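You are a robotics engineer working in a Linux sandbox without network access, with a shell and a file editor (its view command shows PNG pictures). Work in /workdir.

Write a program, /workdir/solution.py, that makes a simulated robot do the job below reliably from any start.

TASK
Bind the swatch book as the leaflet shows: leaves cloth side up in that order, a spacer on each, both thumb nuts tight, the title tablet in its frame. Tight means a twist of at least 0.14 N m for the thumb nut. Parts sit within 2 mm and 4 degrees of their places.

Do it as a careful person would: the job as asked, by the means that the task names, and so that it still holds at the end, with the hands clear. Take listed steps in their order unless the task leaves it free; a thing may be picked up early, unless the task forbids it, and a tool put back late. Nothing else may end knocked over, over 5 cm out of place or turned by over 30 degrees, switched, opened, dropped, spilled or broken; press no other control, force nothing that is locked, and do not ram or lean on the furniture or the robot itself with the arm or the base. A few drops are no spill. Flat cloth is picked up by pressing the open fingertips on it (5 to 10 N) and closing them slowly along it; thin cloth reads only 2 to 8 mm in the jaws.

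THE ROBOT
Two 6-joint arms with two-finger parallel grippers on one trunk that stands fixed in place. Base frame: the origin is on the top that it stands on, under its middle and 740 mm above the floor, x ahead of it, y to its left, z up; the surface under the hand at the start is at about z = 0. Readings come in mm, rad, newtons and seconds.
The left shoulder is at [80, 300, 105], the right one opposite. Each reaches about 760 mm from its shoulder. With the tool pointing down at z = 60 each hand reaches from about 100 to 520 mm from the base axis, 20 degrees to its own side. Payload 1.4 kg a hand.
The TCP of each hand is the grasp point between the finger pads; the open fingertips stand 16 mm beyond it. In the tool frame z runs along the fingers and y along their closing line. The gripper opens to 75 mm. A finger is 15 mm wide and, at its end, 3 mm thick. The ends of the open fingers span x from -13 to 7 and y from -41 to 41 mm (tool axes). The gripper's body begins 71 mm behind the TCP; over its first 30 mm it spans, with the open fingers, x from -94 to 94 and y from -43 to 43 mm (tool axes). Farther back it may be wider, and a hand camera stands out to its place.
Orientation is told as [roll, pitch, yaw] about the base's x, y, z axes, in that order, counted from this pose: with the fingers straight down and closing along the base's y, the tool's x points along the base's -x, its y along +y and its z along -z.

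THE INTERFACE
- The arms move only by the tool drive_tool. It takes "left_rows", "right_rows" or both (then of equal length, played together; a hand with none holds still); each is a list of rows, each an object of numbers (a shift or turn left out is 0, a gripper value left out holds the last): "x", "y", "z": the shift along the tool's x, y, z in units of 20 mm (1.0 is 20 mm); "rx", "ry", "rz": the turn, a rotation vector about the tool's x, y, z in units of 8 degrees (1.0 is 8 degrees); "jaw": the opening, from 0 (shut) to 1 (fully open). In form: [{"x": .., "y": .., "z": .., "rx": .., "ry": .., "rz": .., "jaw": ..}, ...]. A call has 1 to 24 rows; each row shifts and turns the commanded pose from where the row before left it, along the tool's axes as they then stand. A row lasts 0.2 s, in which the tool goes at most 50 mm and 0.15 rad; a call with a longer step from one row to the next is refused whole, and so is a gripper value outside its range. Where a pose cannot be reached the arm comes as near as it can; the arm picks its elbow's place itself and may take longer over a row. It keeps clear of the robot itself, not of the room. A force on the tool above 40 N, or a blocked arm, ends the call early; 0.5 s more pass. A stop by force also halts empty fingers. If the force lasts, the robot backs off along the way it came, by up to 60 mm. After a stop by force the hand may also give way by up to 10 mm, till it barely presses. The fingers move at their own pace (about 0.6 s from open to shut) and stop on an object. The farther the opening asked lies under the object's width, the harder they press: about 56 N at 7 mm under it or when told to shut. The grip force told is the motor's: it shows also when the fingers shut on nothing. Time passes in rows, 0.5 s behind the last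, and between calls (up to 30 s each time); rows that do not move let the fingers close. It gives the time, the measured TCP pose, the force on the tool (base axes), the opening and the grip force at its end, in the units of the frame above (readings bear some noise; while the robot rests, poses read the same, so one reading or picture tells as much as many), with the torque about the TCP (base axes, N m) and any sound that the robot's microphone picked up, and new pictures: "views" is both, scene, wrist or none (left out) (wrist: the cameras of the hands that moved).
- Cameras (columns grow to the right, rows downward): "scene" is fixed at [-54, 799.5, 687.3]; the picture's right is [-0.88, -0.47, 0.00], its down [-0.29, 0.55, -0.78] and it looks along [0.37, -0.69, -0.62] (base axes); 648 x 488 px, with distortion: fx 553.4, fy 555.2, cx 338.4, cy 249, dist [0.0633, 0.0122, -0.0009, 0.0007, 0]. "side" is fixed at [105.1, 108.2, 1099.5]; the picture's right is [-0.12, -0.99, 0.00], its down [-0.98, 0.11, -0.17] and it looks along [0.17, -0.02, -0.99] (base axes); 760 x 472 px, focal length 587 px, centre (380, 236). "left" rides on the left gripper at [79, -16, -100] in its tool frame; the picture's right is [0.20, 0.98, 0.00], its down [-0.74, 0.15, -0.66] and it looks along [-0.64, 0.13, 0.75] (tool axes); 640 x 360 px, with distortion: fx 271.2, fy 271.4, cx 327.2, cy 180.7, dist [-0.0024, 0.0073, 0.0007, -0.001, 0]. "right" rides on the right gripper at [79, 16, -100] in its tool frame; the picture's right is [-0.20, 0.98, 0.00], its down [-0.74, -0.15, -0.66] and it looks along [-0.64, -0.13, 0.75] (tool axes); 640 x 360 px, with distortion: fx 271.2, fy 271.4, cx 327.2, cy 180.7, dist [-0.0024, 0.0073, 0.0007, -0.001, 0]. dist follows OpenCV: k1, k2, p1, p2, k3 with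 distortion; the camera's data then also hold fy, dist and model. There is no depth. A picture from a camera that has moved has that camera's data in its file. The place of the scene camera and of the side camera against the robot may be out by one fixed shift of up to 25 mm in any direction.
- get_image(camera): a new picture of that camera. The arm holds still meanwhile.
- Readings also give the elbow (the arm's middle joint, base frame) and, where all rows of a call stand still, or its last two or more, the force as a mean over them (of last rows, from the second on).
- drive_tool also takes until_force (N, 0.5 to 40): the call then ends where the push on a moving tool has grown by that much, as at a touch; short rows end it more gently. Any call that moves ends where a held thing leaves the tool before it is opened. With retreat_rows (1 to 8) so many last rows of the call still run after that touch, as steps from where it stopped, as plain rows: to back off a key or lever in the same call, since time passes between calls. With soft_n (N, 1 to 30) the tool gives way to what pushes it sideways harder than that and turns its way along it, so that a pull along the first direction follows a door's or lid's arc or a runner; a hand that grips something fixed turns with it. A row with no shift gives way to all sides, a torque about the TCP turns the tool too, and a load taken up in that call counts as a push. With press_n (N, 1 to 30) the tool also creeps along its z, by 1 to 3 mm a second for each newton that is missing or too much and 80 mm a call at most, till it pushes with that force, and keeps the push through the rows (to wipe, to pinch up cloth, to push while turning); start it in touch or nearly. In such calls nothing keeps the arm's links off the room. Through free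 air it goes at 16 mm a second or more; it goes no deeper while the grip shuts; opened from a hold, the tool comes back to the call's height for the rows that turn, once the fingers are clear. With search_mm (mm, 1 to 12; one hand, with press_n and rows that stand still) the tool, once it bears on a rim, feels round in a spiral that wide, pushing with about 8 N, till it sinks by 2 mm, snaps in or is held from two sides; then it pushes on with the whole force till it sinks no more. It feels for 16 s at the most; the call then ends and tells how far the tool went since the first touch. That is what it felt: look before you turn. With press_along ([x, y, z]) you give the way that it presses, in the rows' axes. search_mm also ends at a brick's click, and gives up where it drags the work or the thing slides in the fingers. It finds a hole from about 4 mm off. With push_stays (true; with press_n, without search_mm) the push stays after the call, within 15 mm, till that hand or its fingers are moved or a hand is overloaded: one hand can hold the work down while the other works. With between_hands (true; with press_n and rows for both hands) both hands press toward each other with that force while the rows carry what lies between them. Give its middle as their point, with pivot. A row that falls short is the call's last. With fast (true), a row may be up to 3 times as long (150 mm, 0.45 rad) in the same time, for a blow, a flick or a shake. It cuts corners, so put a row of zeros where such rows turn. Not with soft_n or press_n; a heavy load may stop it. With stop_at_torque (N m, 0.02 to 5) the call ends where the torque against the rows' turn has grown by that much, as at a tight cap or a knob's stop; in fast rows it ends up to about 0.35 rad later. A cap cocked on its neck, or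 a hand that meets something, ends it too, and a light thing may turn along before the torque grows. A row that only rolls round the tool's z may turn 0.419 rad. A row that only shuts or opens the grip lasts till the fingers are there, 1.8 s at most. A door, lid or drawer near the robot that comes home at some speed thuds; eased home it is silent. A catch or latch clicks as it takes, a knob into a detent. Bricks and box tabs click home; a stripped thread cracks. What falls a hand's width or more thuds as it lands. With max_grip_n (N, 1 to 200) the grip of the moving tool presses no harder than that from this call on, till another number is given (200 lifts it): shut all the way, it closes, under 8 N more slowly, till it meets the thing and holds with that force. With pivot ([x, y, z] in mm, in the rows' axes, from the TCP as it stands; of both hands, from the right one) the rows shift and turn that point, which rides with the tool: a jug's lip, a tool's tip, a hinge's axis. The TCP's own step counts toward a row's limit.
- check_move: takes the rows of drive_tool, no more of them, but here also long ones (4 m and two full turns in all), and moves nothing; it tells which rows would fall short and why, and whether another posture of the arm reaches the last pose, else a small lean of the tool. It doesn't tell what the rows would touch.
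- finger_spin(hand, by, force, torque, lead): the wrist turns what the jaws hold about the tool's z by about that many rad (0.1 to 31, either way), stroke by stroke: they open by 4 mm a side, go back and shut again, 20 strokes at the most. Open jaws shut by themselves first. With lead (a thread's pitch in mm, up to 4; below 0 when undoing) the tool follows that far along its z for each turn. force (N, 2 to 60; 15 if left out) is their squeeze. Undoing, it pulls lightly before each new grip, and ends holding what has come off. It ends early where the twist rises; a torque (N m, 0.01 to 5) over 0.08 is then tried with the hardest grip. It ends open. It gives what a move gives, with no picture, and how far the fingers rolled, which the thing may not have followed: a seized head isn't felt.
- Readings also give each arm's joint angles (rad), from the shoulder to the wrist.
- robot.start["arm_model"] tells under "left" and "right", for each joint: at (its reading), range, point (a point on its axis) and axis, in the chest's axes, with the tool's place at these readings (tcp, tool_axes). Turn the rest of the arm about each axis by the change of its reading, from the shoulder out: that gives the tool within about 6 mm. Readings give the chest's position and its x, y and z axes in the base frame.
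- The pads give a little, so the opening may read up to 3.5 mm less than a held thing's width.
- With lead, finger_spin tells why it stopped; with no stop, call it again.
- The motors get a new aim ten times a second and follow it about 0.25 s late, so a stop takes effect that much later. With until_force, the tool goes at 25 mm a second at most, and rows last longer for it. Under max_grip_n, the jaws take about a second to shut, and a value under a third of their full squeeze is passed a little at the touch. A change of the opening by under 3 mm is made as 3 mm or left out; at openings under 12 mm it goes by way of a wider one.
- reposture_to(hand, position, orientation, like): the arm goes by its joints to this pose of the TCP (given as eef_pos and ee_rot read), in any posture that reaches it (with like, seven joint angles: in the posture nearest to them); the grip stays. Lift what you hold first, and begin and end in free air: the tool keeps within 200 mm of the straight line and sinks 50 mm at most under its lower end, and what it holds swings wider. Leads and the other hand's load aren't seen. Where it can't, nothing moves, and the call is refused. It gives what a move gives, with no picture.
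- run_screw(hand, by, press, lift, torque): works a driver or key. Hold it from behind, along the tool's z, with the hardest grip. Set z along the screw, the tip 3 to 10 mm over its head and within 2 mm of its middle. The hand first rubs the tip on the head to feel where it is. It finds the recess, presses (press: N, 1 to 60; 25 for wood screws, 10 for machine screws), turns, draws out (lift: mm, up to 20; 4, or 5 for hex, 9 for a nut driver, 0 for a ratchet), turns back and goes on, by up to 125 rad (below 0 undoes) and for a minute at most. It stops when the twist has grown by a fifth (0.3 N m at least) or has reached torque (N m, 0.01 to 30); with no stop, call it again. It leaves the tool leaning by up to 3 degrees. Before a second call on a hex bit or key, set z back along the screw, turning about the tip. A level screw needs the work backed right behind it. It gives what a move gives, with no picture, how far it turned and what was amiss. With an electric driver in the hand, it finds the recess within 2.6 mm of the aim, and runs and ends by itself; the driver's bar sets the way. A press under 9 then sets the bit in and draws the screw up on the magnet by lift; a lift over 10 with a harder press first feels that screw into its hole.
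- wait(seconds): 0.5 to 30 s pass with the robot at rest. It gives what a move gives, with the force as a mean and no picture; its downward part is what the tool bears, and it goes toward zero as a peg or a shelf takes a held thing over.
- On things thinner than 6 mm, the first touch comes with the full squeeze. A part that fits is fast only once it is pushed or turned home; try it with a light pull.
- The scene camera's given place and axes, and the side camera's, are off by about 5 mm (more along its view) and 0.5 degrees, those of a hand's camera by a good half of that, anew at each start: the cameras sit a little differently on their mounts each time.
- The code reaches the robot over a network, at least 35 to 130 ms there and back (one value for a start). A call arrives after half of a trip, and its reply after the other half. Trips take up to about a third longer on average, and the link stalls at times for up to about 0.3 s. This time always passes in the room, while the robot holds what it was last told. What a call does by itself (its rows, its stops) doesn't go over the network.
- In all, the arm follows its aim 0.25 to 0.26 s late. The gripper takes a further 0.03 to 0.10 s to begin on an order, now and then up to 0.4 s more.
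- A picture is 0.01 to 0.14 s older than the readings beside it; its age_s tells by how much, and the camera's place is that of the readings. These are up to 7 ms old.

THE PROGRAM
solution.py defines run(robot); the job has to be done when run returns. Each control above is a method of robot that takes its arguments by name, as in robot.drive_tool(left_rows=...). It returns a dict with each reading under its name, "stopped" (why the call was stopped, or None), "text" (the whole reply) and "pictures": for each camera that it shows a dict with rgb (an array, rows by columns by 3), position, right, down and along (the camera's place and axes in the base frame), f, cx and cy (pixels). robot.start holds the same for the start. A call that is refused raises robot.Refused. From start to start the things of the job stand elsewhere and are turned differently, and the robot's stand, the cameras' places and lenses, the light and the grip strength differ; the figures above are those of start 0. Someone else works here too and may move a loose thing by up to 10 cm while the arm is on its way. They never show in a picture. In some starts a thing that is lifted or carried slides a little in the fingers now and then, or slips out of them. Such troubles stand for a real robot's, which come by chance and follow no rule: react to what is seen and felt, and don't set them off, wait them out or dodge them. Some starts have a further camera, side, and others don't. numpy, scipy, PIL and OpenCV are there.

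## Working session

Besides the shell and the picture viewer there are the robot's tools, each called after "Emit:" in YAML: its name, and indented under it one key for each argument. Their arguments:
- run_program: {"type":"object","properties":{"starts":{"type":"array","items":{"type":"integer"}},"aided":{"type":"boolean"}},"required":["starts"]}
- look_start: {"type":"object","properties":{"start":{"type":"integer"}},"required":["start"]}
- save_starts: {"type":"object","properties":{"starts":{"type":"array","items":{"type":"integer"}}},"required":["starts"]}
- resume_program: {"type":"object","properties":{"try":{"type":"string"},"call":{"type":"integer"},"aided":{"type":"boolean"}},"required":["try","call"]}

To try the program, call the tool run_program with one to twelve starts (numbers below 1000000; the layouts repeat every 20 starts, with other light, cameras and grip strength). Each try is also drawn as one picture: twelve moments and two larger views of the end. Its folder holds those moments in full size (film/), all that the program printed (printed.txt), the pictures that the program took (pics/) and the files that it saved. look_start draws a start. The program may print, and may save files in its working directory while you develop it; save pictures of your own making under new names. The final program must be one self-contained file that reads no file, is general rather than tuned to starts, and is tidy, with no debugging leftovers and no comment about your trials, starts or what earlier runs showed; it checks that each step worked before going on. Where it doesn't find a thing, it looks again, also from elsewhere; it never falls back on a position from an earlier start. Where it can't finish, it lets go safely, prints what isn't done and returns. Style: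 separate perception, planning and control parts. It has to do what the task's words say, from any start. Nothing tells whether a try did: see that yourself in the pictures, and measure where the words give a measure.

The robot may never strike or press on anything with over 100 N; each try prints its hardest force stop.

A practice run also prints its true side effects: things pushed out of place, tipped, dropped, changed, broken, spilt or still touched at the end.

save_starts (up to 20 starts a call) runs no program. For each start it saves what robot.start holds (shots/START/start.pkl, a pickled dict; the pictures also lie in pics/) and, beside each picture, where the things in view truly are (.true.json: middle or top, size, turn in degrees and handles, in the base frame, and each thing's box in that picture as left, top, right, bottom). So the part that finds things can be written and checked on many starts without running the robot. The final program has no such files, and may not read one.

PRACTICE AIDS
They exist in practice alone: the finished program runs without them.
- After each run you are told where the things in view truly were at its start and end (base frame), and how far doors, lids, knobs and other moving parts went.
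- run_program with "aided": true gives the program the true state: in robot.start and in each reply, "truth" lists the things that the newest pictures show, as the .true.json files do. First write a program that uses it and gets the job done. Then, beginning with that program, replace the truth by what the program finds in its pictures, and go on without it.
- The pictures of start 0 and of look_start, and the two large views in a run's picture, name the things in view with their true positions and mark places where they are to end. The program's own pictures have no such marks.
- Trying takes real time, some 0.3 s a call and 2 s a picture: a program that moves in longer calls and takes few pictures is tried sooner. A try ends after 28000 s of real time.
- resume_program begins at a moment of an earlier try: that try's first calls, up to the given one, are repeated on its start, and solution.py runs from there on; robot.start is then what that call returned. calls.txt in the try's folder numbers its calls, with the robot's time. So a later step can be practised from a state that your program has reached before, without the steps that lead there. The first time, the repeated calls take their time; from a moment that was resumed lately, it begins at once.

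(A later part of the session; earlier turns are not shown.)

```bash
cd /workdir && cat src/6_arm.py
```

```text
# ======================================================================================================
# Control: one arm
# ======================================================================================================

STILL = {"x": 0.0}


def camera_pose(data):
    axes = np.stack([data["right"], data["down"], data["along"]], axis=1)
    return pose(Rotation.from_matrix(axes).as_matrix(), data["position"])


def row_between(start, end):
    step = inverse(start) @ end
    values = np.r_[step[:3, 3] / 20, turn_vector(step[:3, :3]) / (8 * DEG)]
    return dict(zip(("x", "y", "z", "rx", "ry", "rz"), values.tolist()))


def rows_along(poses, pace):
    """Rows through these poses, each at most pace mm long."""
    rows = []
    for start, end in zip(poses, poses[1:]):
        twist = twist_between(start, end)
        count = int(max(length(twist[:3]) / pace, length(twist[3:]) / min(0.13, pace / 100))) + 1
        steps = [nudged(start, twist * k / count) for k in range(count + 1)]
        rows += [row_between(a, b) for a, b in zip(steps, steps[1:])]
    return rows


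class Arm:
    """An arm with its gripper and camera. Its poses are true ones, as far as the calibration knows."""

    def __init__(self, robot, side):
        self.robot, self.side = robot, side
        self.chain = Chain(robot.start["arm_model"][side], np.array(robot.start["chest position"]))
        self.calibration = Calibration(self.chain)
        self.load, self.grip = None, None  # the held body and its pose in the tool's frame
        self.bite = 0.0  # the opening at which the jaws took it
        self.note(robot.start)
        self.mount = self.told_mount = inverse(self.read_pose) @ camera_pose(robot.start["pictures"][side])

    def note(self, reply):
        """Takes in the readings of a reply."""
        reading = {key[len(self.side) + 1:]: value for key, value in reply.items() if key.startswith(self.side)}
        self.reply = reply
        self.opening, self.joints = reading["gripper_width"], np.array(reading["joint angles"])[JOINTS]
        self.note_pose(pose(Rotation.from_euler("xyz", reading["ee_rot"]).as_matrix() @ FINGERS_DOWN, reading["eef_pos"]))

    def note_pose(self, read_pose):
        joints = self.chain.solve(read_pose, self.joints)
        self.read_pose, self.joints = read_pose, self.joints if joints is None else joints
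        if self.load:
            self.load.pose = self.pose @ self.grip

    @property
    def pose(self):
        return self.calibration.tool(self.joints)

    @property
    def foot(self):
        return self.chain.points[0] + self.calibration.state[6:9]

    def bearing(self, point):
        return np.arctan2(*(point - self.foot)[1::-1])

    def reaches(self, target, margin=0.06):
        joints = self.calibration.joints_for(target)
        return joints is not None and self.chain.margin(joints) > margin

    def joints_for(self, target):
        """Joint angles for a pose, or for one close to it if it lies just beyond a joint's limit."""
        joints = self.calibration.joints_for(target)
        if joints is None or self.chain.margin(joints) < -0.15:
            raise Trouble(f"the {self.side} arm does not reach {target[:3, 3].round()}")
        return np.clip(joints, *(self.chain.limits + (0.01, -0.01)).T)

    def miss(self, target):
        """How far the tool is from a pose: the larger of mm and degrees."""
        error = twist_between(self.pose, target)
        return max(length(error[:3]), length(error[3:]) / DEG)

    def drive(self, rows, **options):
        """Plays rows; tells whether they ran to their end."""
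        for first in range(0, len(rows), 24):
            self.note(self.robot.drive_tool(**{self.side + "_rows": rows[first:first + 24]}, **options))
            if self.load and self.opening < self.bite - 6:
                raise Lost(self.forget_load(), "slipped out of the fingers")
            if self.reply["stopped"]:
                return False
        return True

    def follow(self, targets, pace):
        """Goes straight from pose to pose."""
        goals = [self.chain.forward(self.joints_for(target))[0] for target in targets]
        return self.drive(rows_along([self.read_pose] + goals, pace) + [STILL])

    def move(self, target, pace=25.0):
        return self.follow([target], pace)

    def lowest(self, tool):
        """The least height of fingertips and load at a pose."""
        points = [(x, y, FINGERTIP) for x in (-13, 7) for y in (-41, 41)]
        points = np.vstack([points, carry(self.grip, self.load.skeleton)]) if self.load else points
        return carry(tool, points)[:, 2].min()

    def lifted(self, tool, height):
        """A pose, raised till fingertips and load are above a height."""
        return shifted(tool, UP * max(0.0, height - self.lowest(tool)))

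    def raised(self, joints, height):
        """Joint angles with the shoulder turned up till fingertips and load are above a height."""
        joints = joints.copy()
        while self.lowest(self.calibration.tool(joints)) < height - 2 and joints[1] > self.chain.limits[1, 0] + 0.02:
            joints[1] -= 0.01
        return joints

    def swing(self, goal, height):
        """Goes to joint angles by turning all joints evenly, above a height."""
        count = int(np.abs(goal - self.joints).max() / 0.07) + 1
        path = [self.chain.forward(self.raised(joints, height))[0] for joints in np.linspace(self.joints, goal, count + 1)[1:]]
        return self.drive(rows_along([self.read_pose] + path, 45.0))

    def settle(self, target, tolerance=1.0, tries=4):
        """Moves to a pose and corrects what the soft joints leave over."""
        for _ in range(tries):
            error = twist_between(self.pose, target)
            if max(length(error[:2]), abs(error[2]) / 2, length(error[3:]) / DEG) < tolerance:
                break
            self.move(target)

    def home_in(self, target):
        """Corrects the aim by ever smaller shares of what is left, as each stop scatters a little."""
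        for share in (1.0, 0.7, 0.5, 0.4):
            self.move(nudged(self.pose, share * twist_between(self.pose, target)), 8)

    def shift(self, vector, pace=15.0):
        """Shifts the command, whether or not the hand can follow."""
        return self.move(shifted(self.pose, vector), pace)

    def set_jaws(self, opening, force=200):
        self.drive([{"jaw": float(np.clip(opening / FULL_OPENING, 0, 1))}], max_grip_n=force)

    def roll(self, angle, pace=0.4, **options):
        """Turns the wrist alone, clockwise as seen from behind the fingers."""
        count = int(abs(angle) / pace) + 1
        return self.drive([{"rz": float(angle / count / (8 * DEG))}] * count, **options)

    def twist(self):
        """The steady torque against a clockwise turn of fingers that point down, the wrist's friction included."""
        self.drive([STILL] * 6)
        readings = [self.reply[self.side + "_ft_torque"][2]]
        for _ in range(2):
            self.drive([STILL] * 3)
            readings.append(self.reply[self.side + "_ft_torque"][2])
        return np.mean(readings)

    def hold(self, part):
        self.load, self.grip, self.bite = part, inverse(self.pose) @ part.pose, self.opening
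        self.grip = shifted(self.grip, (0, -carry(self.grip, part.middle)[1], 0))  # the jaws centre it
        part.held = True

    def forget_load(self):
        part, self.load = self.load, None
        part.held = False
        return part

    def snapshot(self):
        data = self.robot.get_image(camera=self.side)["pictures"][self.side]
        self.note_pose(camera_pose(data) @ inverse(self.told_mount))
        return data

    def calibrate_mount(self):
        """Finds how the camera sits from the fingers that it sees."""
        covariance = np.diag(np.r_[[3.5] * 3, [0.3 * DEG] * 3] ** 2)
        for opening in (30, FULL_OPENING):
            self.set_jaws(opening)
            picture = Picture(self.snapshot(), self.mount)
            picture.covered[int(picture.centre[1] + 0.33 * picture.focal[1]):] = 1
            hand = Body("hand", hand_shape(self.opening), np.eye(4))
            fit = Fit([picture], covariance, [hand])
            fit.search_camera([hand])
            fit.refine()
            self.mount, covariance = picture.pose, fit.covariance + 0.01 * covariance
```

```bash
cd /workdir && cat src/5_planner.py src/3a_scene.py
```

```text
# ======================================================================================================
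# Planning: views, grips, and free spots where a part is put down to be gripped anew
# ======================================================================================================

TRAVEL_HEIGHT = 70.0  # fingertips and load pass over the posts at this height
JAW_ROOM = 13.0  # how much wider than a part the jaws open
UPRIGHT = 15 * DEG

# Views over the left half of the table, mirrored for the right arm: x, y, z, yaw and lean in degrees
FIRST_VIEWS = ((290, 130, 200, -10, 14), (200, 150, 160, -10, 2), (200, 400, 160, 5, 3), (400, 250, 170, -10, 9))
FURTHER_VIEWS = ((330, 330, 160, -90, 0), (200, 220, 160, -100, 0), (380, 120, 200, -17, 25), (420, 420, 190, 10, 20),
                 (330, 400, 160, 80, 0), (200, 450, 160, 100, 0))


def tool_at_tips(point, yaw, lean):
    """The tool's pose with the lowest bit of the fingertips at a point."""
    tool = tool_pose((0, 0, 0), yaw, lean)
    lowest = min(carry(tool, (x, 0, FINGERTIP))[2] for x in (6.9, FINGER_SECTIONS[0][1]))
    corner = carry(tool, (np.clip(15 * lean, -4, 5), 0, FINGERTIP))
    return shifted(tool, np.subtract(point, (*corner[:2], lowest)))


@functools.lru_cache(maxsize=None)
def hand_hull(opening):
    return Body("hand", hand_shape(opening) + [box((-94, 100), 43, (-125, -71), "finger")], np.eye(4))


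def gap(body, others):
    """A lower bound of a body's distance from others, up to 30 mm."""
    points, least = body.points(), 30.0
    low, high = points.min(axis=0) - least, points.max(axis=0) + least
    for other in others:
        theirs = other.points()
        if np.all(theirs.max(axis=0) > low) and np.all(theirs.min(axis=0) < high):
            least = min(least, other.distance(points).min(), body.distance(theirs).min())
    return least


class ClearanceMap:
    """The horizontal distance from all that stands higher than a level."""

    CELL = 2.0
    CORNER = np.array([-100.0, -800.0])

    def __init__(self, bodies, level):
        free = np.ones((800, 450), np.uint8)
        for body in bodies:
            for solid in body.shape:
                corners = carry(body.pose, solid.corners)
                if corners[:, 2].max() > level:
                    cells = ((corners[:, :2] - self.CORNER) / self.CELL).round().astype(np.int32)
                    cv2.fillConvexPoly(free, cv2.convexHull(cells), 0)
        self.distance = cv2.distanceTransform(free, cv2.DIST_L2, 5) * self.CELL

    def at(self, points):
        cells = ((points[..., :2] - self.CORNER) / self.CELL).round().astype(int)
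        cells = np.clip(cells, 0, np.array(self.distance.shape[::-1]) - 1)
        return self.distance[cells[..., 1], cells[..., 0]]


class Planner:
    """The first arm mounts the parts; the other brings what it can't reach. A grip is a part's pose in the tool's frame."""

    def __init__(self, scene, arms):
        self.scene, self.arms = scene, arms

    def can_view(self, arm, tool):
        return arm.reaches(tool) and gap(hand_hull(FULL_OPENING).at(tool), self.scene.fixtures) > 20

    def table_views(self, arm, views):
        side, tools = np.sign(arm.foot[1]), []
        for x, y, z, yaw, lean in views:
            options = [tool_pose((x, side * y, z - drop), side * yaw * DEG, lean * DEG) for drop in (0, 20, 40, 60)]
            tools += [tool for tool in options if self.can_view(arm, tool)][:1]
        return tools

    def views_of(self, point, height, arms=None, slant=0.38):
        """Up to three views of a point from different sides, each as an arm and its pose. The line of sight slants
        against the fingers; the more it does, the nearer it passes between them."""
        views = []
        for arm in arms or sorted(self.arms, key=lambda other: length(point - other.foot)):
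            for aside in (0, 55, -55, 90, -90, 28, -28):
                for lean in (0, 15, 30):
                    tool = tool_pose(UP * height, arm.bearing(point) + aside * DEG, lean * DEG)
                    eye, sight = (tool @ arm.mount)[:3, 3], tool[:3, :3] @ (-np.sin(slant), 0, np.cos(slant))
                    tool = shifted(tool, point - eye - sight * (point[2] - eye[2]) / sight[2])
                    if len(views) < 3 and self.can_view(arm, tool):
                        views.append((arm, tool))
                        break
        return sorted(views, key=lambda view: (view[0].side, -view[1][1, 3]))

    def close_views(self, name, point):
        """Views of a part of a name at a point. A nut's stance shows best from aslant."""
        return self.views_of(point, 90, slant=0.55) if name == "nut" else self.views_of(point, 120)

    def leaflet_views(self):
        """Views of the place behind the board's middle."""
        middle = carry(self.scene.board.pose, (np.mean(BOARD_X), np.mean(BOARD_Y), 0))
        views = []
        for ahead, aside, lean in ((60, 30, 56), (30, 120, 58), (0, 60, 52)):
            for arm in self.arms:
                side = np.sign(arm.foot[1])
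                tool = tool_pose(middle + (ahead, side * aside, 230), -side * aside / 350, lean * DEG)
                views += [(arm, tool)] * self.can_view(arm, tool)
        return views

    def obstacles(self, part):
        return [body for body in self.scene.bodies + self.scene.fixtures if body is not part]

    def grips(self, part, place, last):
        """Ways to take a part that lies at a place, the best first; last ones are fit for mounting it."""
        if part.kind == "nut":
            stations, heights = [0], [4.5]
            yaws, leans = range(0, 360, 30), [0] if last else [0, 20, 32]
        elif part.kind == "tablet":
            stations, heights = [0, -10], [3.0 if last else 0.7]
            yaws, leans = [0] if last else [0, 180], [0, 15, 25, 32]
        else:
            heights = [-3.0, 0.0] if place[2, 3] > self.scene.floor(carry(place, part.middle)) + 5 else [0.0]
            if part.kind == "spacer":
                stations, yaws = [0], [0, 180]
            else:
                stations, yaws = ([5, -12, 22], [0]) if last else ([60, 30, 90, 5, 120], [0, 180])
            leans = [0, 12, 22] if last else [0, 20, -20, 30, -30]
        return [inverse(tool_at_tips((station, 0, height), yaw * DEG, lean * DEG))
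                for height in heights for lean in leans for station in stations for yaw in yaws]

    def can_hold(self, arm, part, place, grip, clearance=2.5):
        """Whether the arm gets down to a part at a place with this grip, the open hand touching nothing."""
        tool = place @ inverse(grip)
        if not (arm.reaches(tool) and arm.reaches(shifted(tool, UP * max(TRAVEL_HEIGHT + 3 - place[2, 3], 25)), 0.02)):
            return False
        hand = hand_hull(part.width + JAW_ROOM).at(shifted(tool, UP * (clearance + 0.3)))
        return gap(hand, self.obstacles(part)) > clearance

    def spots(self, part, room, stance=np.eye(4)):
        """Places on the board with room around the part, those between the arms first."""
        book, feet = self.scene.board.pose, np.array([arm.foot for arm in self.arms])
        step = 18.0 if part.kind == "nut" else 6.0
        grid = carry(book, list(itertools.product(np.arange(BOARD_X[0] + 20, BOARD_X[1] - 20, max(step, 12.0)),
                                                  np.arange(BOARD_Y[0] + 20, BOARD_Y[1] - 20, step), [BOARD_TOP])))
        reach = length(grid[:, None] - feet)
        grid = grid[np.argsort(reach.max(axis=1))][:np.sum(reach[:, 0] < 520)]
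        free = ClearanceMap(self.obstacles(part), BOARD_TOP + 1)
        points = carry(stance, part.skeleton)
        stance = shifted(stance, -np.r_[carry(stance, part.middle)[:2], points[:, 2].min()])
        turns = [flat(yaw=heading(book) + yaw * DEG) @ stance
                 for yaw in sorted(range(-180, 180, 30 if part.kind == "nut" else 10), key=abs)]
        for position in grid[free.at(grid) > part.width / 2 + room]:
            for turned in turns:
                place = shifted(turned, position)
                if free.at(carry(place, part.skeleton)).min() > room:
                    yield place

    def release_place(self, part, spot, grip):
        """Where a part is let go over a spot, so that the fingertips stay above what it will lie on."""
        tips = carry(spot @ inverse(grip), [(x, 0, FINGERTIP) for x in (6.9, FINGER_SECTIONS[0][1])])
        return shifted(spot, UP * max(0.0, carry(spot, part.skeleton)[:, 2].min() - tips[:, 2].min()))

    def can_leave(self, arm, part, spot, grip):
        return self.can_hold(arm, part, self.release_place(part, spot, grip), grip, 3)

    def refuge(self, arm):
        """A spot where an arm can leave its load: lying level if it can be, or else as the upright hand holds it."""
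        part = arm.load
        level = pose(part.pose[:3, :3]) if part.kind == "nut" else np.eye(4)
        for room, stance in ((10, level), (10, pose(FINGERS_DOWN @ arm.grip[:3, :3])), (4, level)):
            for spot in itertools.islice(self.spots(part, room, stance), 2000):
                if self.can_leave(arm, part, spot, arm.grip):
                    return spot
        raise Trouble(f"there is no free spot for the {part.name}")

    def tips_on_board(self, part, place, grip):
        tips = [(0, side * (part.width + JAW_ROOM) / 2, FINGERTIP) for side in (1, -1)]
        return self.scene.over_board(carry(place @ inverse(grip), tips), inset=3).all()

    def next_carry(self, part, goal):
        """The arm and grip for the next carry, and where to put the part down: None if it can go to its goal."""
        if part.kind == "nut" and tilt(part.pose) > UPRIGHT:
            return self.next_turn(part)
        mounter = self.arms[0]

        def fit_for_goal(place):
            return [grip for grip in self.grips(part, place, last=True) if self.goal_for(part, goal, grip) is not None]

        for grip in fit_for_goal(part.pose):
            if self.can_hold(mounter, part, part.pose, grip):
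                return mounter, grip, None
        takes = [(arm, grip) for grip in self.grips(part, part.pose, last=False) for arm in self.arms
                 if self.can_hold(arm, part, part.pose, grip)]
        last_grips = fit_for_goal(flat(*self.scene.board.position[:2], BOARD_TOP))

        def suits_mounter(spot):
            return any(self.tips_on_board(part, spot, grip) and self.can_hold(mounter, part, spot, grip, 5)
                       for grip in last_grips)

        for room in (14, 7) if takes else ():
            spots = itertools.islice(filter(suits_mounter, self.spots(part, room)), 60)
            options = [(rank + 2000 * (1 + grip[2, 2]), arm, grip, spot)  # a leaning grip tilts the load on its way
                       for rank, spot in enumerate(spots) for arm, grip in takes]
            for _, arm, grip, spot in sorted(options, key=lambda option: option[0]):
                if self.can_leave(arm, part, spot, grip):
                    return arm, grip, spot
        for arm, grip in takes:  # at least nearer, to be turned or handed over from there
            for spot in itertools.islice(self.spots(part, 10), 300):
                if length(spot[:3, 3] - part.position) > 30 and self.can_leave(arm, part, spot, grip):
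                    return arm, grip, spot
        raise Trouble(f"no grip on the {part.name} is within reach")

    def next_turn(self, nut):
        """A carry that leaves a toppled nut as upright as can be: the hand takes it leaning one way and lets it go
        leaning the other."""
        head, axis = carry(nut.pose, UP * NUT_HEAD), nut.pose[:3, 2]
        tips = head - UP * min(4.8, head[2] - nut.points()[:, 2].min() - 1)
        yaws = np.arange(0, 360, 30) * DEG if axis[2] < -0.9 else np.arctan2(axis[1], axis[0]) + np.array([0, np.pi])
        leans, options = np.array([0, 15, -15, 26, -26, 33, -33, 38, -38]) * DEG, []
        for yaw, lean in itertools.product(yaws, leans):
            grip = inverse(tool_at_tips(tips, yaw, lean)) @ nut.pose
            for arm in self.arms:
                if self.can_hold(arm, nut, nut.pose, grip):
                    stances = [(tool_pose((0, 0, 0), 0, last) @ grip, last) for last in leans]
                    options += [(max(tilt(stance), UPRIGHT) + 0.1 * (abs(lean) + abs(last)), arm, grip, stance)
                                for stance, last in stances]
        for _, arm, grip, stance in sorted(options, key=lambda option: option[0])[:40]:
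            for spot in itertools.islice(self.spots(nut, 25, stance), 480):
                if self.scene.over_board(spot[:3, 3], inset=35) and self.can_leave(arm, nut, spot, grip):
                    return arm, grip, spot
        raise Trouble("no grip on the toppled nut is within reach")

    def goal_for(self, part, goal, grip):
        """The goal, turned as far as the part's symmetry lets it, for the mounting arm with this grip; or None."""
        arm = self.arms[0]
        if part.kind == "nut":
            goal = flat(*goal[:3, 3], arm.bearing(goal[:3, 3]) - tool_yaw(inverse(grip)))
        if part.kind == "spacer" and grip[0, 0] > 0:
            goal = goal @ flat(yaw=np.pi)
        place = self.release_place(part, goal, grip)
        tool = place @ inverse(grip)
        return goal if arm.reaches(tool) and arm.reaches(shifted(tool, UP * (TRAVEL_HEIGHT + 3 - place[2, 3])), 0.02) else None


# ======================================================================================================
# Perception: the scene
# ======================================================================================================

SEEN = 0.5  # the share of a body's edges that has to show
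CLOSE, FAR = 270.0, 480.0  # distances from the camera
SLID = 2.8  # a nut that is this far from its place in the fingers has slid
LEVEL_AXES = np.eye(3)[:2]

# Slacks
NEAR = ((3.0, 3.0, 0.05), (0.05, 0.05, 2.5))
ASKEW = ((4.0, 4.0, 4.0), (6.0, 4.0, 3.5))
GRIPPED = ((0.6, 0.4, 0.6), (0.6, 0.5, 0.5))
SLIPPED = ((4.0, 1.0, 3.0), (3.0, 7.0, 2.0))


@functools.lru_cache(maxsize=None)
def hand_model(opening):
    return Body("hand", hand_shape(opening), np.eye(4))


class Scene:
    """What is known of the things on the table. The binding board anchors it."""

    def __init__(self):
        self.board = self.back_cover = self.leaflet = None
        self.parts = [Part("leaf", cloth) for cloth in CLOTHS]
        self.parts += [Part(kind) for kind in ["front cover"] + ["spacer"] * len(CLOTHS) + ["tablet", "nut", "nut"]]
        self.fixtures = [Body("trunk", [Cylinder(0, 60, (0, 300), "finger")], np.eye(4))]

    def anchor(self, book):
        self.board = Body("board", board_shape(), book)
        self.back_cover = Body("back cover", back_cover_shape(), shifted(book, UP * BOARD_TOP),
                               ((0.3, 0.3, 0.05), (0.05, 0.05, 0.15)))
        for part in self.parts:
            part.pose = book

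    @property
    def bodies(self):
        return [self.board, self.back_cover] + [part for part in self.parts if part.found]

    def enter(self, part, place):
        """Notes where a part lies, and the riser under it if it lies on one."""
        if part.kind == "tablet" and place[:3, 0] @ part.pose[:3, 0] < 0:  # both its ends look alike
            place = place @ flat(yaw=np.pi)
        part.pose, part.found, part.gone = place, True, False
        if abs(place[2, 3] - RISER_TOP) < 1 and self.level_under(part, place) == BOARD_TOP:
            low, high = part.skeleton.min(axis=0), part.skeleton.max(axis=0)
            riser = box((low[0] + 4, high[0] - 4), min(high[1] - 7, 10), (BOARD_TOP - RISER_TOP, -0.5), "block")
            self.fixtures.append(Body("riser", [riser], place))

    def over_board(self, points, inset=0.0):
        x, y, _ = np.moveaxis(carry(inverse(self.board.pose), points), -1, 0)
        return (np.minimum(x - BOARD_X[0], BOARD_X[1] - x) > inset) & (np.minimum(y - BOARD_Y[0], BOARD_Y[1] - y) > inset)

    def floor(self, point):
        return BOARD_TOP * self.over_board(point)

    def level_under(self, part, place):
        """The height of the highest other thing under a part's middle."""
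        others = [body for body in self.bodies if body is not part and not body.held]
        foot = carry(place, part.middle) * (1, 1, 0)
        way = cast_rays(others, foot + UP * 1000, foot[None])[0][0]
        return round(max(0.0, 1000 * (1 - way)), 1)

    def glance(self, arm):
        """A picture with the camera's place as the arm knows it, and the covariance of that."""
        data = arm.snapshot()
        camera, covariance = arm.calibration.expect(arm.joints, arm.mount)
        picture = Picture(data, camera)
        picture.cover(hand_model(round(arm.opening)).at(camera @ inverse(arm.mount)), 3)
        return picture, covariance

    def look(self, arm):
        """Takes a picture, fixes the camera's place from it, measures what the arm holds and notes what has gone."""
        picture, covariance = self.glance(arm)
        guessed = picture.pose
        if arm.load:
            arm.load.pose = guessed @ inverse(arm.mount) @ arm.grip
            self.measure_load(picture, arm.load, arm.pose[:3, 2])
            arm.grip = arm.mount @ inverse(guessed) @ arm.load.pose
        poses = {body: body.pose for body in self.bodies if not body.held}
        fit = Fit([picture], covariance, list(poses), self.bodies)
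        fit.search_camera(list(poses))
        if np.trace(covariance[3:, 3:]) > DEG ** 2:
            fit.search_camera(list(poses), 0.3)
        fit.refine()
        for body, place in poses.items():
            body.pose = place
        if sum(fit.count[body] * (fit.support[body] - 0.45) for body in poses) > 0:
            arm.calibration.learn(arm.joints, arm.mount, picture.pose, fit.covariance)
            for part in self.parts:
                if part in poses and not part.fitted and fit.count[part] > 25 and fit.support[part] < 0.2 \
                        and picture.shows_well(part, 380):
                    part.lose()
        else:
            picture.pose = guessed
        if arm.load:
            arm.load.pose = picture.pose @ inverse(arm.mount) @ arm.grip
        picture.fit = fit
        return picture

    def try_pose(self, pictures, body, place, slack):
        """Fits one body from a guess; gives the share of its edges that then show, and its pose."""
        trial = body.at(place)
        trial.slack = slack
        fit = Fit(pictures, np.eye(6) * 1e-10, [trial], [other for other in self.bodies if other is not body] + [trial])
        fit.search_body(trial)
        fit.refine()
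        return fit.support[trial] * min(1.0, fit.count[trial] / 25), trial.pose

    def silhouette(self, picture, nut):
        others = [body for body in self.bodies if body.shape is not nut.shape and length(body.centre - nut.centre) < 200]
        return Silhouette(picture, nut.centre, others)

    def trace(self, pictures, nut, axes):
        """Shifts a nut along some axes till it covers the brass in the pictures; gives how well, and its pose."""
        for _ in range(5):
            silhouettes = [self.silhouette(picture, nut) for picture in pictures]
            slopes = np.vstack([silhouette.project(nut.centre + axes).T for silhouette in silhouettes])
            misses = np.concatenate([silhouette.miss(nut) for silhouette in silhouettes])
            nut = nut.at(shifted(nut.pose, np.linalg.lstsq(slopes, misses, rcond=None)[0] @ axes))
        overlap = np.mean([silhouette.overlap(nut) for silhouette in silhouettes])
        return (1.5 * overlap - 0.5) * (np.abs(misses).mean() < 1.5), nut.pose

    def measure_nut(self, picture, nut, downward):
        """A held nut's distance from the camera hardly shows. A small offset is taken to lie across the line of
        sight, a large one to be a slide down the fingers."""
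        sight = unit(nut.centre - picture.eye)
        nut.support, place = self.trace([picture], nut, unit(downward - sight * (downward @ sight))[None])
        nut.slide = length(place[:3, 3] - nut.position) * (nut.support > SEEN)
        if nut.slide > SLID:
            nut.pose = self.trace([picture], nut, downward[None])[1]
        elif nut.support > 0.87:
            nut.pose = place

    def measure_load(self, picture, load, downward):
        if load.kind == "nut":
            return self.measure_nut(picture, load, downward)
        firm, slipped = (self.try_pose([picture], load, load.pose, slack) for slack in (GRIPPED, SLIPPED))
        load.support, place = slipped if slipped[0] > firm[0] + 0.1 else firm
        if load.support > SEEN:
            load.pose = place

    def measure(self, pictures, body, slack=NEAR):
        """Updates a body's pose if it shows near it."""
        if body.name == "nut":
            body.support, place = self.trace(pictures, body, LEVEL_AXES)
        else:
            body.support, place = self.try_pose(pictures, body, body.pose, slack)
        if body.support > SEEN:
            body.pose = place
        return body.support > SEEN
```

```bash
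cd /workdir && cat src/1_shapes.py dev/logproxy.py dev/e31.py dev/v1.py
```

```text
# ======================================================================================================
# Perception: what the things look like
# ======================================================================================================

# Typical RGB values of upward faces; only their ratios are used.
COLOURS = {
    "table": (113, 114, 107), "board": (120, 102, 73), "block": (88, 66, 42), "card": (205, 196, 161),
    "lining": (178, 159, 118), "spacer": (114, 108, 94), "cover": (38, 34, 26), "spine": (49, 47, 43),
    "brass": (98, 68, 14), "hole": (28, 23, 16), "finger": (24, 22, 20), "paper": (200, 194, 176),
    "red": (104, 43, 39), "yellow": (167, 129, 48), "green": (54, 78, 48), "blue": (75, 93, 131),
    "purple": (97, 66, 101),
}
CLOTHS = ("red", "yellow", "green", "blue", "purple")

BOARD_TOP = 6.0
RISER_TOP = 14.0
BOARD_X, BOARD_Y = (-393.0, 507.0), (-124.9, 204.9)  # in the book's frame
POSTS = (-24.0, 24.0)  # along the book, whose origin lies midway between them
BACK_COVER_TOP, POST_TOP = 4.3, 44.0  # over the back cover's underside
FRAME_MIDDLE = 100.7
FRAME_FLOOR, FRAME_RIM = 4.2, 7.2  # over the front cover's underside
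NUT_HEAD = 9.3  # the height of its middle
FINGERTIP = 16.0  # beyond the TCP
FULL_OPENING = 75.0


def ring(x, y, z, radius, count=16):
    angles = np.arange(count) * 2 * np.pi / count
    return np.c_[x + radius * np.cos(angles), y + radius * np.sin(angles), np.full(count, z)]


def closed(points):
    return np.stack([points, np.roll(points, -1, axis=0)], axis=1)


class Solid:
    """A convex piece of one colour. It hides what is behind it and, if sharp, offers its edges."""

    def __init__(self, corners, colour, sharp=True):
        self.corners, self.colour, self.sharp = np.array(corners, float), colour, sharp
        self.planes = np.unique(ConvexHull(self.corners).equations.round(6), axis=0)
        on_plane = np.abs(self.corners @ self.planes[:, :3].T + self.planes[:, 3]) < 1e-3
        pairs = [pair for pair in itertools.combinations(range(len(self.corners)), 2)
                 if (on_plane[pair[0]] & on_plane[pair[1]]).sum() == 2]
        self.segments = self.corners[np.array(pairs)]

    def edges(self, eye):
        return self.segments

    def skeleton(self):
        """Points along the edges, at most 8 mm apart."""
        points = [np.linspace(start, end, int(length(end - start) / 8) + 2) for start, end in self.segments]
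        return np.unique(np.vstack(points).round(3), axis=0)


class Cylinder(Solid):
    """Stands upright at x. Two radii make it a cone."""

    def __init__(self, x, radius, heights, colour):
        self.x, self.ends = x, list(zip(heights, np.broadcast_to(radius, 2)))
        self.rims = [ring(x, 0, z, radius, max(24, int(5 * radius))) for z, radius in self.ends]
        super().__init__(np.vstack([ring(x, 0, z, radius, 24) for z, radius in self.ends]), colour)

    def edges(self, eye):
        towards = eye[:2] - (self.x, 0)
        aside = np.arccos(min(1.0, self.ends[0][1] / length(towards)))
        angles = np.arctan2(towards[1], towards[0]) + np.array([aside, -aside])
        flanks = [[(self.x + radius * np.cos(a), radius * np.sin(a), z) for z, radius in self.ends] for a in angles]
        return np.vstack([flanks] + [closed(rim) for rim in self.rims])

    def skeleton(self):
        count = int((self.ends[1][0] - self.ends[0][0]) / 8) + 2
        return np.vstack([ring(self.x, 0, z, radius, 12) for z, radius in np.linspace(*self.ends, count)])


def box(xs, ys, zs, colour, sharp=True):
    """A half width may stand for ys."""
    ys = (-ys, ys) if np.isscalar(ys) else ys
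    return Solid(list(itertools.product(xs, ys, zs)), colour, sharp)


def holes(top):
    return [Cylinder(x, 3.45, (top - 0.1, top + 0.02), "hole") for x in POSTS]


def board_shape():
    shape = [box(BOARD_X, BOARD_Y, (0, BOARD_TOP), "board")]
    shape += [box(xs, ys, (BOARD_TOP, 9.5), "block")
              for xs in ((-23, 17.2), (97.1, 137)) for ys in ((28.7, 40.6), (-40.6, -28.7))]
    return shape + [box(xs, 20, (BOARD_TOP, 9.5), "block") for xs in ((-50.6, -38.7), (156.8, 168.6))]


def back_cover_shape():
    return [box((-37.9, 155.9), 27.85, (0, 4.3), "cover"), box((-34.2, 152.3), 25.15, (4.3, 4.4), "lining"),
            *[Cylinder(x, 2.9, (4.3, POST_TOP - 1), "brass") for x in POSTS]]


def leaf_shape(cloth):
    return [box((-38, 152), 27, (0, 2.5), "card"), box((53.3, 150.6), 25.5, (2.5, 5.5), cloth), *holes(2.5)]


def spacer_shape():
    return [box((-38, 38), 26.9, (0, 3), "spacer"), *holes(3)]


def front_cover_shape():
    bars = [((-34.6, 34.6), (11.6, 13.6)), ((-34.6, 34.6), (-13.6, -11.6)), ((-34.6, -32.6), 11.6),
            ((32.6, 34.6), 11.6)]
    return [box((-37.9, 38.5), 27.85, (0, 4.2), "spine"), box((38.5, 155.9), 27.85, (0, 4.2), "cover"),
            box((-35.6, 35.6), 14, (4.2, 5), "brass"), *holes(5),
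            *[box(np.add(xs, FRAME_MIDDLE), ys, (FRAME_FLOOR, FRAME_RIM), "brass") for xs, ys in bars]]


def tablet_shape():
    return [box((-32, 32), 11, (0, 5), "card")]


def nut_shape():
    sections = ((6.5, (0, 5.3)), ((8.1, 10.8), (5.3, 6.8)), (10.8, (6.8, 12.3)), ((10.8, 6.0), (12.3, 14)))
    return [Cylinder(0, radius, heights, "brass") for radius, heights in sections]


def leaflet_shape():
    """The origin lies at the middle of its foot; x points into the sheet, and z up along it."""
    return [box((0, 4), 210, (0, 297), "paper")]


# Sections of the finger on the tool's +y side with the jaws shut, from its tip up: z, then the x of its back
# and the y of its pad and of its outside. Its front, which faces the camera, lies at x = 6.9.
FINGER_SECTIONS = ((16.0, -5.2, -0.1, 2.7), (-10.4, -28.1, 0.7, 7.45), (-45.3, -59.4, 3.3, 21.85))


def hand_shape(opening):
    shape = [box((-20, 12), 42, (-90, -63), "finger", sharp=False)]
    for side in (1, -1):
        sections = [(np.array([(6.9, pad, z), (6.9, outside, z), (back, pad, z), (back, pad + 2.8, z)])
                     + (0, opening / 2, 0)) * (1, side, 1) for z, back, pad, outside in FINGER_SECTIONS]
        shape += [Solid(np.vstack(sections[k:k + 2]), "finger") for k in (0, 1)]
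        shape.append(box((-60, 7), side * (opening / 2 + np.array([3, 24])), (-72, -45.3), "finger", sharp=False))
    return shape


class Body:
    """A rigid thing. slack holds how far it may be from its pose: mm along, and degrees about, its own axes."""

    def __init__(self, name, shape, place, slack=None):
        self.name, self.shape, self.pose, self.slack = name, shape, place, slack
        self.held = False
        self.skeleton = np.vstack([solid.skeleton() for solid in shape])
        self.size = np.ptp(self.skeleton, axis=0).max()
        self.middle = (self.skeleton.min(axis=0) + self.skeleton.max(axis=0)) / 2

    @property
    def position(self):
        return self.pose[:3, 3]

    @property
    def centre(self):
        return carry(self.pose, self.middle)

    def points(self):
        return carry(self.pose, self.skeleton)

    def distance(self, points):
        """A lower bound of each point's distance from the body; negative inside."""
        local = carry(inverse(self.pose), points)
        return np.min([(local @ solid.planes[:, :3].T + solid.planes[:, 3]).max(axis=-1) for solid in self.shape], axis=0)

    def at(self, place):
        """A copy at another place."""
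        other = copy.copy(self)
        other.pose = place
        return other


class Part(Body):
    """A loose part. Its origin lies on its underside: between its holes, or else at its middle."""

    RESTING = ((1.0, 1.0, 0.15), (0.15, 0.15, 0.5))
    #        kind: how wide it is across the fingers, and how much it adds to the pile at the posts
    SIZES = {"leaf": (54, 2.4), "spacer": (54, 3.0), "front cover": (56, 5.0), "tablet": (22, 0), "nut": (22, 0)}

    def __init__(self, kind, cloth=None):
        shapes = {"leaf": lambda: leaf_shape(cloth), "spacer": spacer_shape, "front cover": front_cover_shape,
                  "tablet": tablet_shape, "nut": nut_shape}
        super().__init__(f"{cloth} leaf" if cloth else kind, shapes[kind](), np.eye(4), self.RESTING)
        self.kind = kind
        self.width, self.thickness = self.SIZES[kind]
        self.found = self.fitted = False
        self.gone = False  # it went missing from its pose, and has not been looked for yet
        self.support = self.slide = 0.0  # of its latest measurement

    def lose(self):
        self.found, self.gone = False, True
import pickle as _pk, time as _time, traceback as _tb, sys as _sys
np.set_printoptions(precision=2,suppress=True,linewidth=250)
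DEBUG=1
_LOG=dict(n=0,k=-1,data=[],job=None)
class Proxy:
    def __init__(s,robot,n=0): s._r=robot; s.start=robot.start; _LOG['n']=n; s.Refused=robot.Refused; _LOG['truth']=robot.start.get('truth');_LOG['t']=robot.start['t']
    def __getattr__(s,k):
        f=getattr(s._r,k)
        def call(**kw):
            _LOG['n']+=1; r=f(**kw);_LOG['t']=r.get('t',_LOG['t'])
            if r.get('stopped') and 'stop_at_torque' not in kw: print('   STOPPED',_LOG['n'],k,r['stopped'])
            if 'sound' in r.get('text',''): print('   SOUND',_LOG['n'],[l for l in r['text'].split('\n') if 'sound' in l])
            if r.get('truth'): _LOG['truth']=r['truth']
            if k=='get_image': _LOG['k']+=1
            return r
        return call
def tw(a,b): return twist_between(a,b)*[1,1,1,57.3,57.3,57.3]
def pz(p): return np.r_[p[:3,3],Rotation.from_matrix(p[:3,:3]).as_euler('xyz',degrees=True)].round(1)
def _things():
    T=_LOG.get('truth') or []
    return T.get('things',T) if isinstance(T,dict) else T
def _world():
    for t in _things():
        if t['name']=='binding board': _LOG['by']=t['centre'][1]
    b=_LOG['job'].scene.board
    return flat(330,_LOG['by']+57,0,-90*DEG)@inverse(b.pose) if 'by' in _LOG and b else None
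def truth_of(body):
    W=_world()
    if W is None: return ''
    mid=carry(W,body.centre)
    T=[t for t in _things() if body.name.split()[0] in t['name'] and 'centre' in t]
    if not T: return 'no truth'
    t=min(T,key=lambda t:length(np.array(t['centre'])-mid));return 'ERR %s yaw %.1f/%s tilt %.1f/%s'%((mid-t['centre']).round(1),heading(W@body.pose)/DEG,t['yaw'],tilt(body.pose)/DEG,t['tilt'])
def _wrap(cls,name,after):
    f=getattr(cls,name)
    def g(self,*a,**k): return after(f,self,*a,**k)
    setattr(cls,name,g)
def _note(sc,arm,pic):
    _LOG['data'].append(dict(n=_LOG['n'],k=_LOG['k'],side=arm.side,pose=pic.pose,mount=arm.mount,opening=arm.opening,bodies=[(b.name,b.pose,b.held) for b in sc.bodies],leaflet=sc.leaflet and sc.leaflet.pose))
def _look(f,self,arm,*a,**k):
    before=arm.pose;g=arm.grip;was=[p for p in self.parts if p.found];t=_time.process_time();pic=f(self,arm,*a,**k);t=_time.process_time()-t
    fit=pic.fit;n=sum(fit.count.values());sup=sum(fit.count[b]*fit.support[b] for b in fit.count)/max(n,1)
    print('  look',_LOG['n'],arm.side[0],pz(arm.pose)[:3].round(),'innov',tw(before,arm.pose).round(1),'n%d %.2f'%(n,sup),'t%.1f'%t,'F',arm.reply.get(arm.side+'_contact_force'),*['GONE '+p.name for p in was if not p.found])
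    if arm.load: print('      load %.2f'%arm.load.support,pz(arm.load.pose),'dgrip',tw(g,arm.grip).round(1),'slide %.1f'%arm.load.slide if arm.load.kind=='nut' else '',truth_of(arm.load))
    _note(self,arm,pic);return pic
_wrap(Scene,'look',_look)
def _measure(f,self,pic,body,*a,**k):
    b=body.pose;r=f(self,pic,body,*a,**k);print('      measure',body.name,'%.2f'%body.support,pz(body.pose),'d',tw(b,body.pose).round(1),truth_of(body));return r
_wrap(Scene,'measure',_measure)
def _enter(f,self,part,place):
    f(self,part,place);print('    FOUND',part.name,pz(part.pose),str(getattr(_LOG['job'].finder,'note','')).replace('np.float64',''),truth_of(part))
_wrap(Scene,'enter',_enter)
def _find(f,self,pics):
    t=_time.process_time();h=f(self,pics);print('  find_parts',len(pics),'t%.1f'%(_time.process_time()-t),'missing',[p.name for p in self.scene.parts if not p.found],'hints',[(round(float(s),2),n,p.round().tolist()) for s,n,p in h[:5]]);return h
_wrap(Finder,'find_parts',_find)
def _book(f,self,arm):
    r=f(self,arm);print('  find_book',_LOG['n'],arm.side,r,pz(self.scene.board.pose) if r else '');return r
_wrap(Finder,'find_book',_book)
def _leaflet(f,self,pic):
    r=f(self,pic);print('  leaflet',r,np.array(self.leaflet_score),pz(self.scene.leaflet.pose) if r else '');return r
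_wrap(Finder,'read_leaflet',_leaflet)
def _jaws(f,self,*a,**k):
    r=f(self,*a,**k)
    if a[0]==0: print('      jaws',_LOG['n'],self.opening,self.reply[self.side+'_grasp_force'])
    return r
_wrap(Arm,'set_jaws',_jaws)
def _home(f,self,target,*a,**k):
    n=_LOG['n'];f(self,target,*a,**k);print('      home_in',_LOG['n'],'tries',_LOG['n']-n,tw(target,self.pose))
_wrap(Arm,'home_in',_home)
def _roll(f,self,angle,*a,**k):
    j=self.joints[5];r=f(self,angle,*a,**k)
    if angle>0: print('      roll',_LOG['n'],'%.2f'%angle,'%.2f->%.2f'%(j,self.joints[5]),r,pz(self.pose)[:3],'F',self.reply[self.side+'_contact_force'],'T',self.reply[self.side+'_ft_torque'][2])
    return r
_wrap(Arm,'roll',_roll)
def _twist(f,self):
    r=f(self);print('      twist %.3f'%r);return r
_wrap(Arm,'twist',_twist)
def _serr(f,self,*a):
    e=f(self,*a);print('      SEATING',_LOG['n'],e*[1,1,1,57.3,57.3,57.3]);return e
_wrap(Handling,'seating_error',_serr)
def _stir(f,self,arm,*a,**k):
    print(_LOG['n'],'== stir');return f(self,arm,*a,**k)
_wrap(Handling,'stir',_stir)
for _n in ('pick','put_down','thread','screw','seat'):
    def _step(f,self,arm,*a,_n=_n,**k):
        part=arm.load or a[0]
        print(_LOG['n'],'==',_n,arm.side,part.name,'t',_LOG['t'],pz(part.pose) if _n=='pick' else pz(a[0]),('tool '+str(pz(part.pose@inverse(a[1])))) if _n=='pick' else '');return f(self,arm,*a,**k)
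    _wrap(Handling,_n,_step)
def _insert(f,self,arm,base,rim,depth,is_in,*a):
    last=[None]
    def logged(place):
        r=is_in(place)
        if last[0]!=_LOG['n']: print('      IS_IN',_LOG['n'],r,pz(place))
        last[0]=_LOG['n'];return r
    return f(self,arm,base,rim,depth,logged,*a)
_wrap(Handling,'insert',_insert)
def save_state():
    job=_LOG['job'];keep=[(a.robot,a.reply) for a in job.arms],job.failures,job.finder.__dict__.pop('fits',None),job.finder.__dict__.pop('trials',None)
    for a in job.arms: a.robot=None;a.reply={k:v for k,v in a.reply.items() if k not in('pictures',)}
    job.failures=None
    _pk.dump((_LOG['n'],_LOG.get('by'),job),open('state_%04d.pkl'%_LOG['n'],'wb'))
    for a,(r,p) in zip(job.arms,keep[0]): a.robot=r;a.reply=p
    job.failures=keep[1]
    _pk.dump(_LOG['data'],open('data.pkl','wb'))
def _next(f,self,name,*a):
    save_state();print(_LOG['n'],'#### next',name,'t',_LOG['t'],'cpu %.0f'%_time.process_time());return f(self,name,*a)
_wrap(Job,'next_part',_next)
def _init(f,self,*a):
    _LOG['job']=self;f(self,*a)
_wrap(Job,'__init__',_init)
import types as _ty
_m=_sys.modules['sol']=_ty.ModuleType('sol')
for _k,_v in list(globals().items()):
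    if isinstance(_v,type) and _v.__module__==__name__: _v.__module__='sol';setattr(_m,_k,_v)
def resume(robot,path):
    n,by,job=_pk.load(open(path,'rb'));robot=Proxy(robot,n);_LOG['job']=job
    if by is not None: _LOG['by']=by
    for a in job.arms: a.robot=robot
    job.failures=(Trouble,robot.Refused)
    sc=job.scene;sc.back_cover.shape=back_cover_shape();sc.fixtures[0].shape=Scene().fixtures[0].shape
    for p,q in zip(sc.parts,Scene().parts): p.shape,p.skeleton,p.middle=q.shape,q.skeleton,q.middle
    return job
_run=run
def run(robot):
    import io,contextlib
    out=open('log.txt','w',buffering=1)
    with contextlib.redirect_stdout(out):
        try:
            if 'STATE' in globals():
                job=resume(robot,STATE);EXPERIMENT(job) if 'EXPERIMENT' in globals() else job.work()
            else: _run(Proxy(robot))
        except Exception: _tb.print_exc(file=out)
        finally: _pk.dump(_LOG['data'],open('data.pkl','wb'))
        print('END',_LOG['n'],'t',_LOG['t'],'cpu %.0f'%_time.process_time())
    L=open('log.txt').read().split('\n')
    print('\n'.join([l[:110] for l in L if l.startswith(('Trying','While','Not done','END','Traceback')) or 'Error' in l][-8:]))
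STATE='/workdir/runs/022_start5/state_0819.pkl'
def EXPERIMENT(job):
    H,P,sc=job.handling,job.planner,job.scene;arm=job.arms[0];cover=job.pile[-1];offset=flat(FRAME_MIDDLE,0,FRAME_FLOOR)
    tablet=[p for p in sc.parts if p.kind=='tablet'][0]
    def truth(): return [(t['centre'],t['yaw'],t['tilt']) for t in _things() if 'tablet' in t['name']]
    for case in [None,None,(1.6,1.6,0),(0,-1.8,0),(-2,0,0),(0,0,2.5),(-1.8,1.5,-2),None]:
        print('#### CASE',case)
        goal=cover.pose@offset
        a,grip,spot=P.next_carry(tablet,goal);H.pick(arm,tablet,grip)
        try:
            if case is None: H.seat(arm,goal,cover);print('RESULT seat',truth());continue
            over=lambda h:shifted(cover.pose@offset@flat(case[0],case[1],3,case[2]*DEG),UP*h)@inverse(arm.grip)
            H.travel(arm,over(0));arm.move(over(9));H.check_load(arm);arm.home_in(over(1));H.let_go(arm,goal)
            for k in range(3):
                e=H.seating_error(arm,tablet,cover,offset);print('RESULT',k,case,(e*[1,1,1,57.3,57.3,57.3]).round(1),truth())
                if length(e[:3])<1.2 and length(e[3:])<2*DEG: break
                if k<2: H.stir(arm,tablet)
        except Trouble as e:
            print('RESULT trouble',e);H.clear(arm);job.next_part('tablet',None)
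    job.finish()
from util import *
D=load_run(sys.argv[1]);ims=[]
for n in map(int,sys.argv[2:]):
    d=D[n];pic,sc=restore(d);t=[p for p in sc.parts if p.kind=='tablet'];c=[p for p in sc.parts if p.kind=='front cover'][0]
    p=pic.project(carry(c.pose,(FRAME_MIDDLE,0,7)));tool=d['pose']@inverse(d['mount'])
    if t and t[0].held: print(n,'tips over underside',carry(inverse(t[0].pose)@tool,[(x,0,FINGERTIP) for x in (6.9,-5.2)]).round(1))
    im=cv2.getRectSubPix(np.ascontiguousarray(pic.rgb[...,::-1]),(150,150),tuple(p));im=cv2.resize(np.clip((im/255)**.6*255,0,255).astype(np.uint8),None,fx=3.6,fy=3.6,interpolation=cv2.INTER_CUBIC);cv2.putText(im,str(n),(2,14),0,.5,(0,0,255));ims.append(im)
ims+=[np.zeros_like(ims[0])]*(-len(ims)%3)
cv2.imwrite('/tmp/a.png',np.vstack([np.hstack(ims[k:k+3]) for k in range(0,len(ims),3)]))
```

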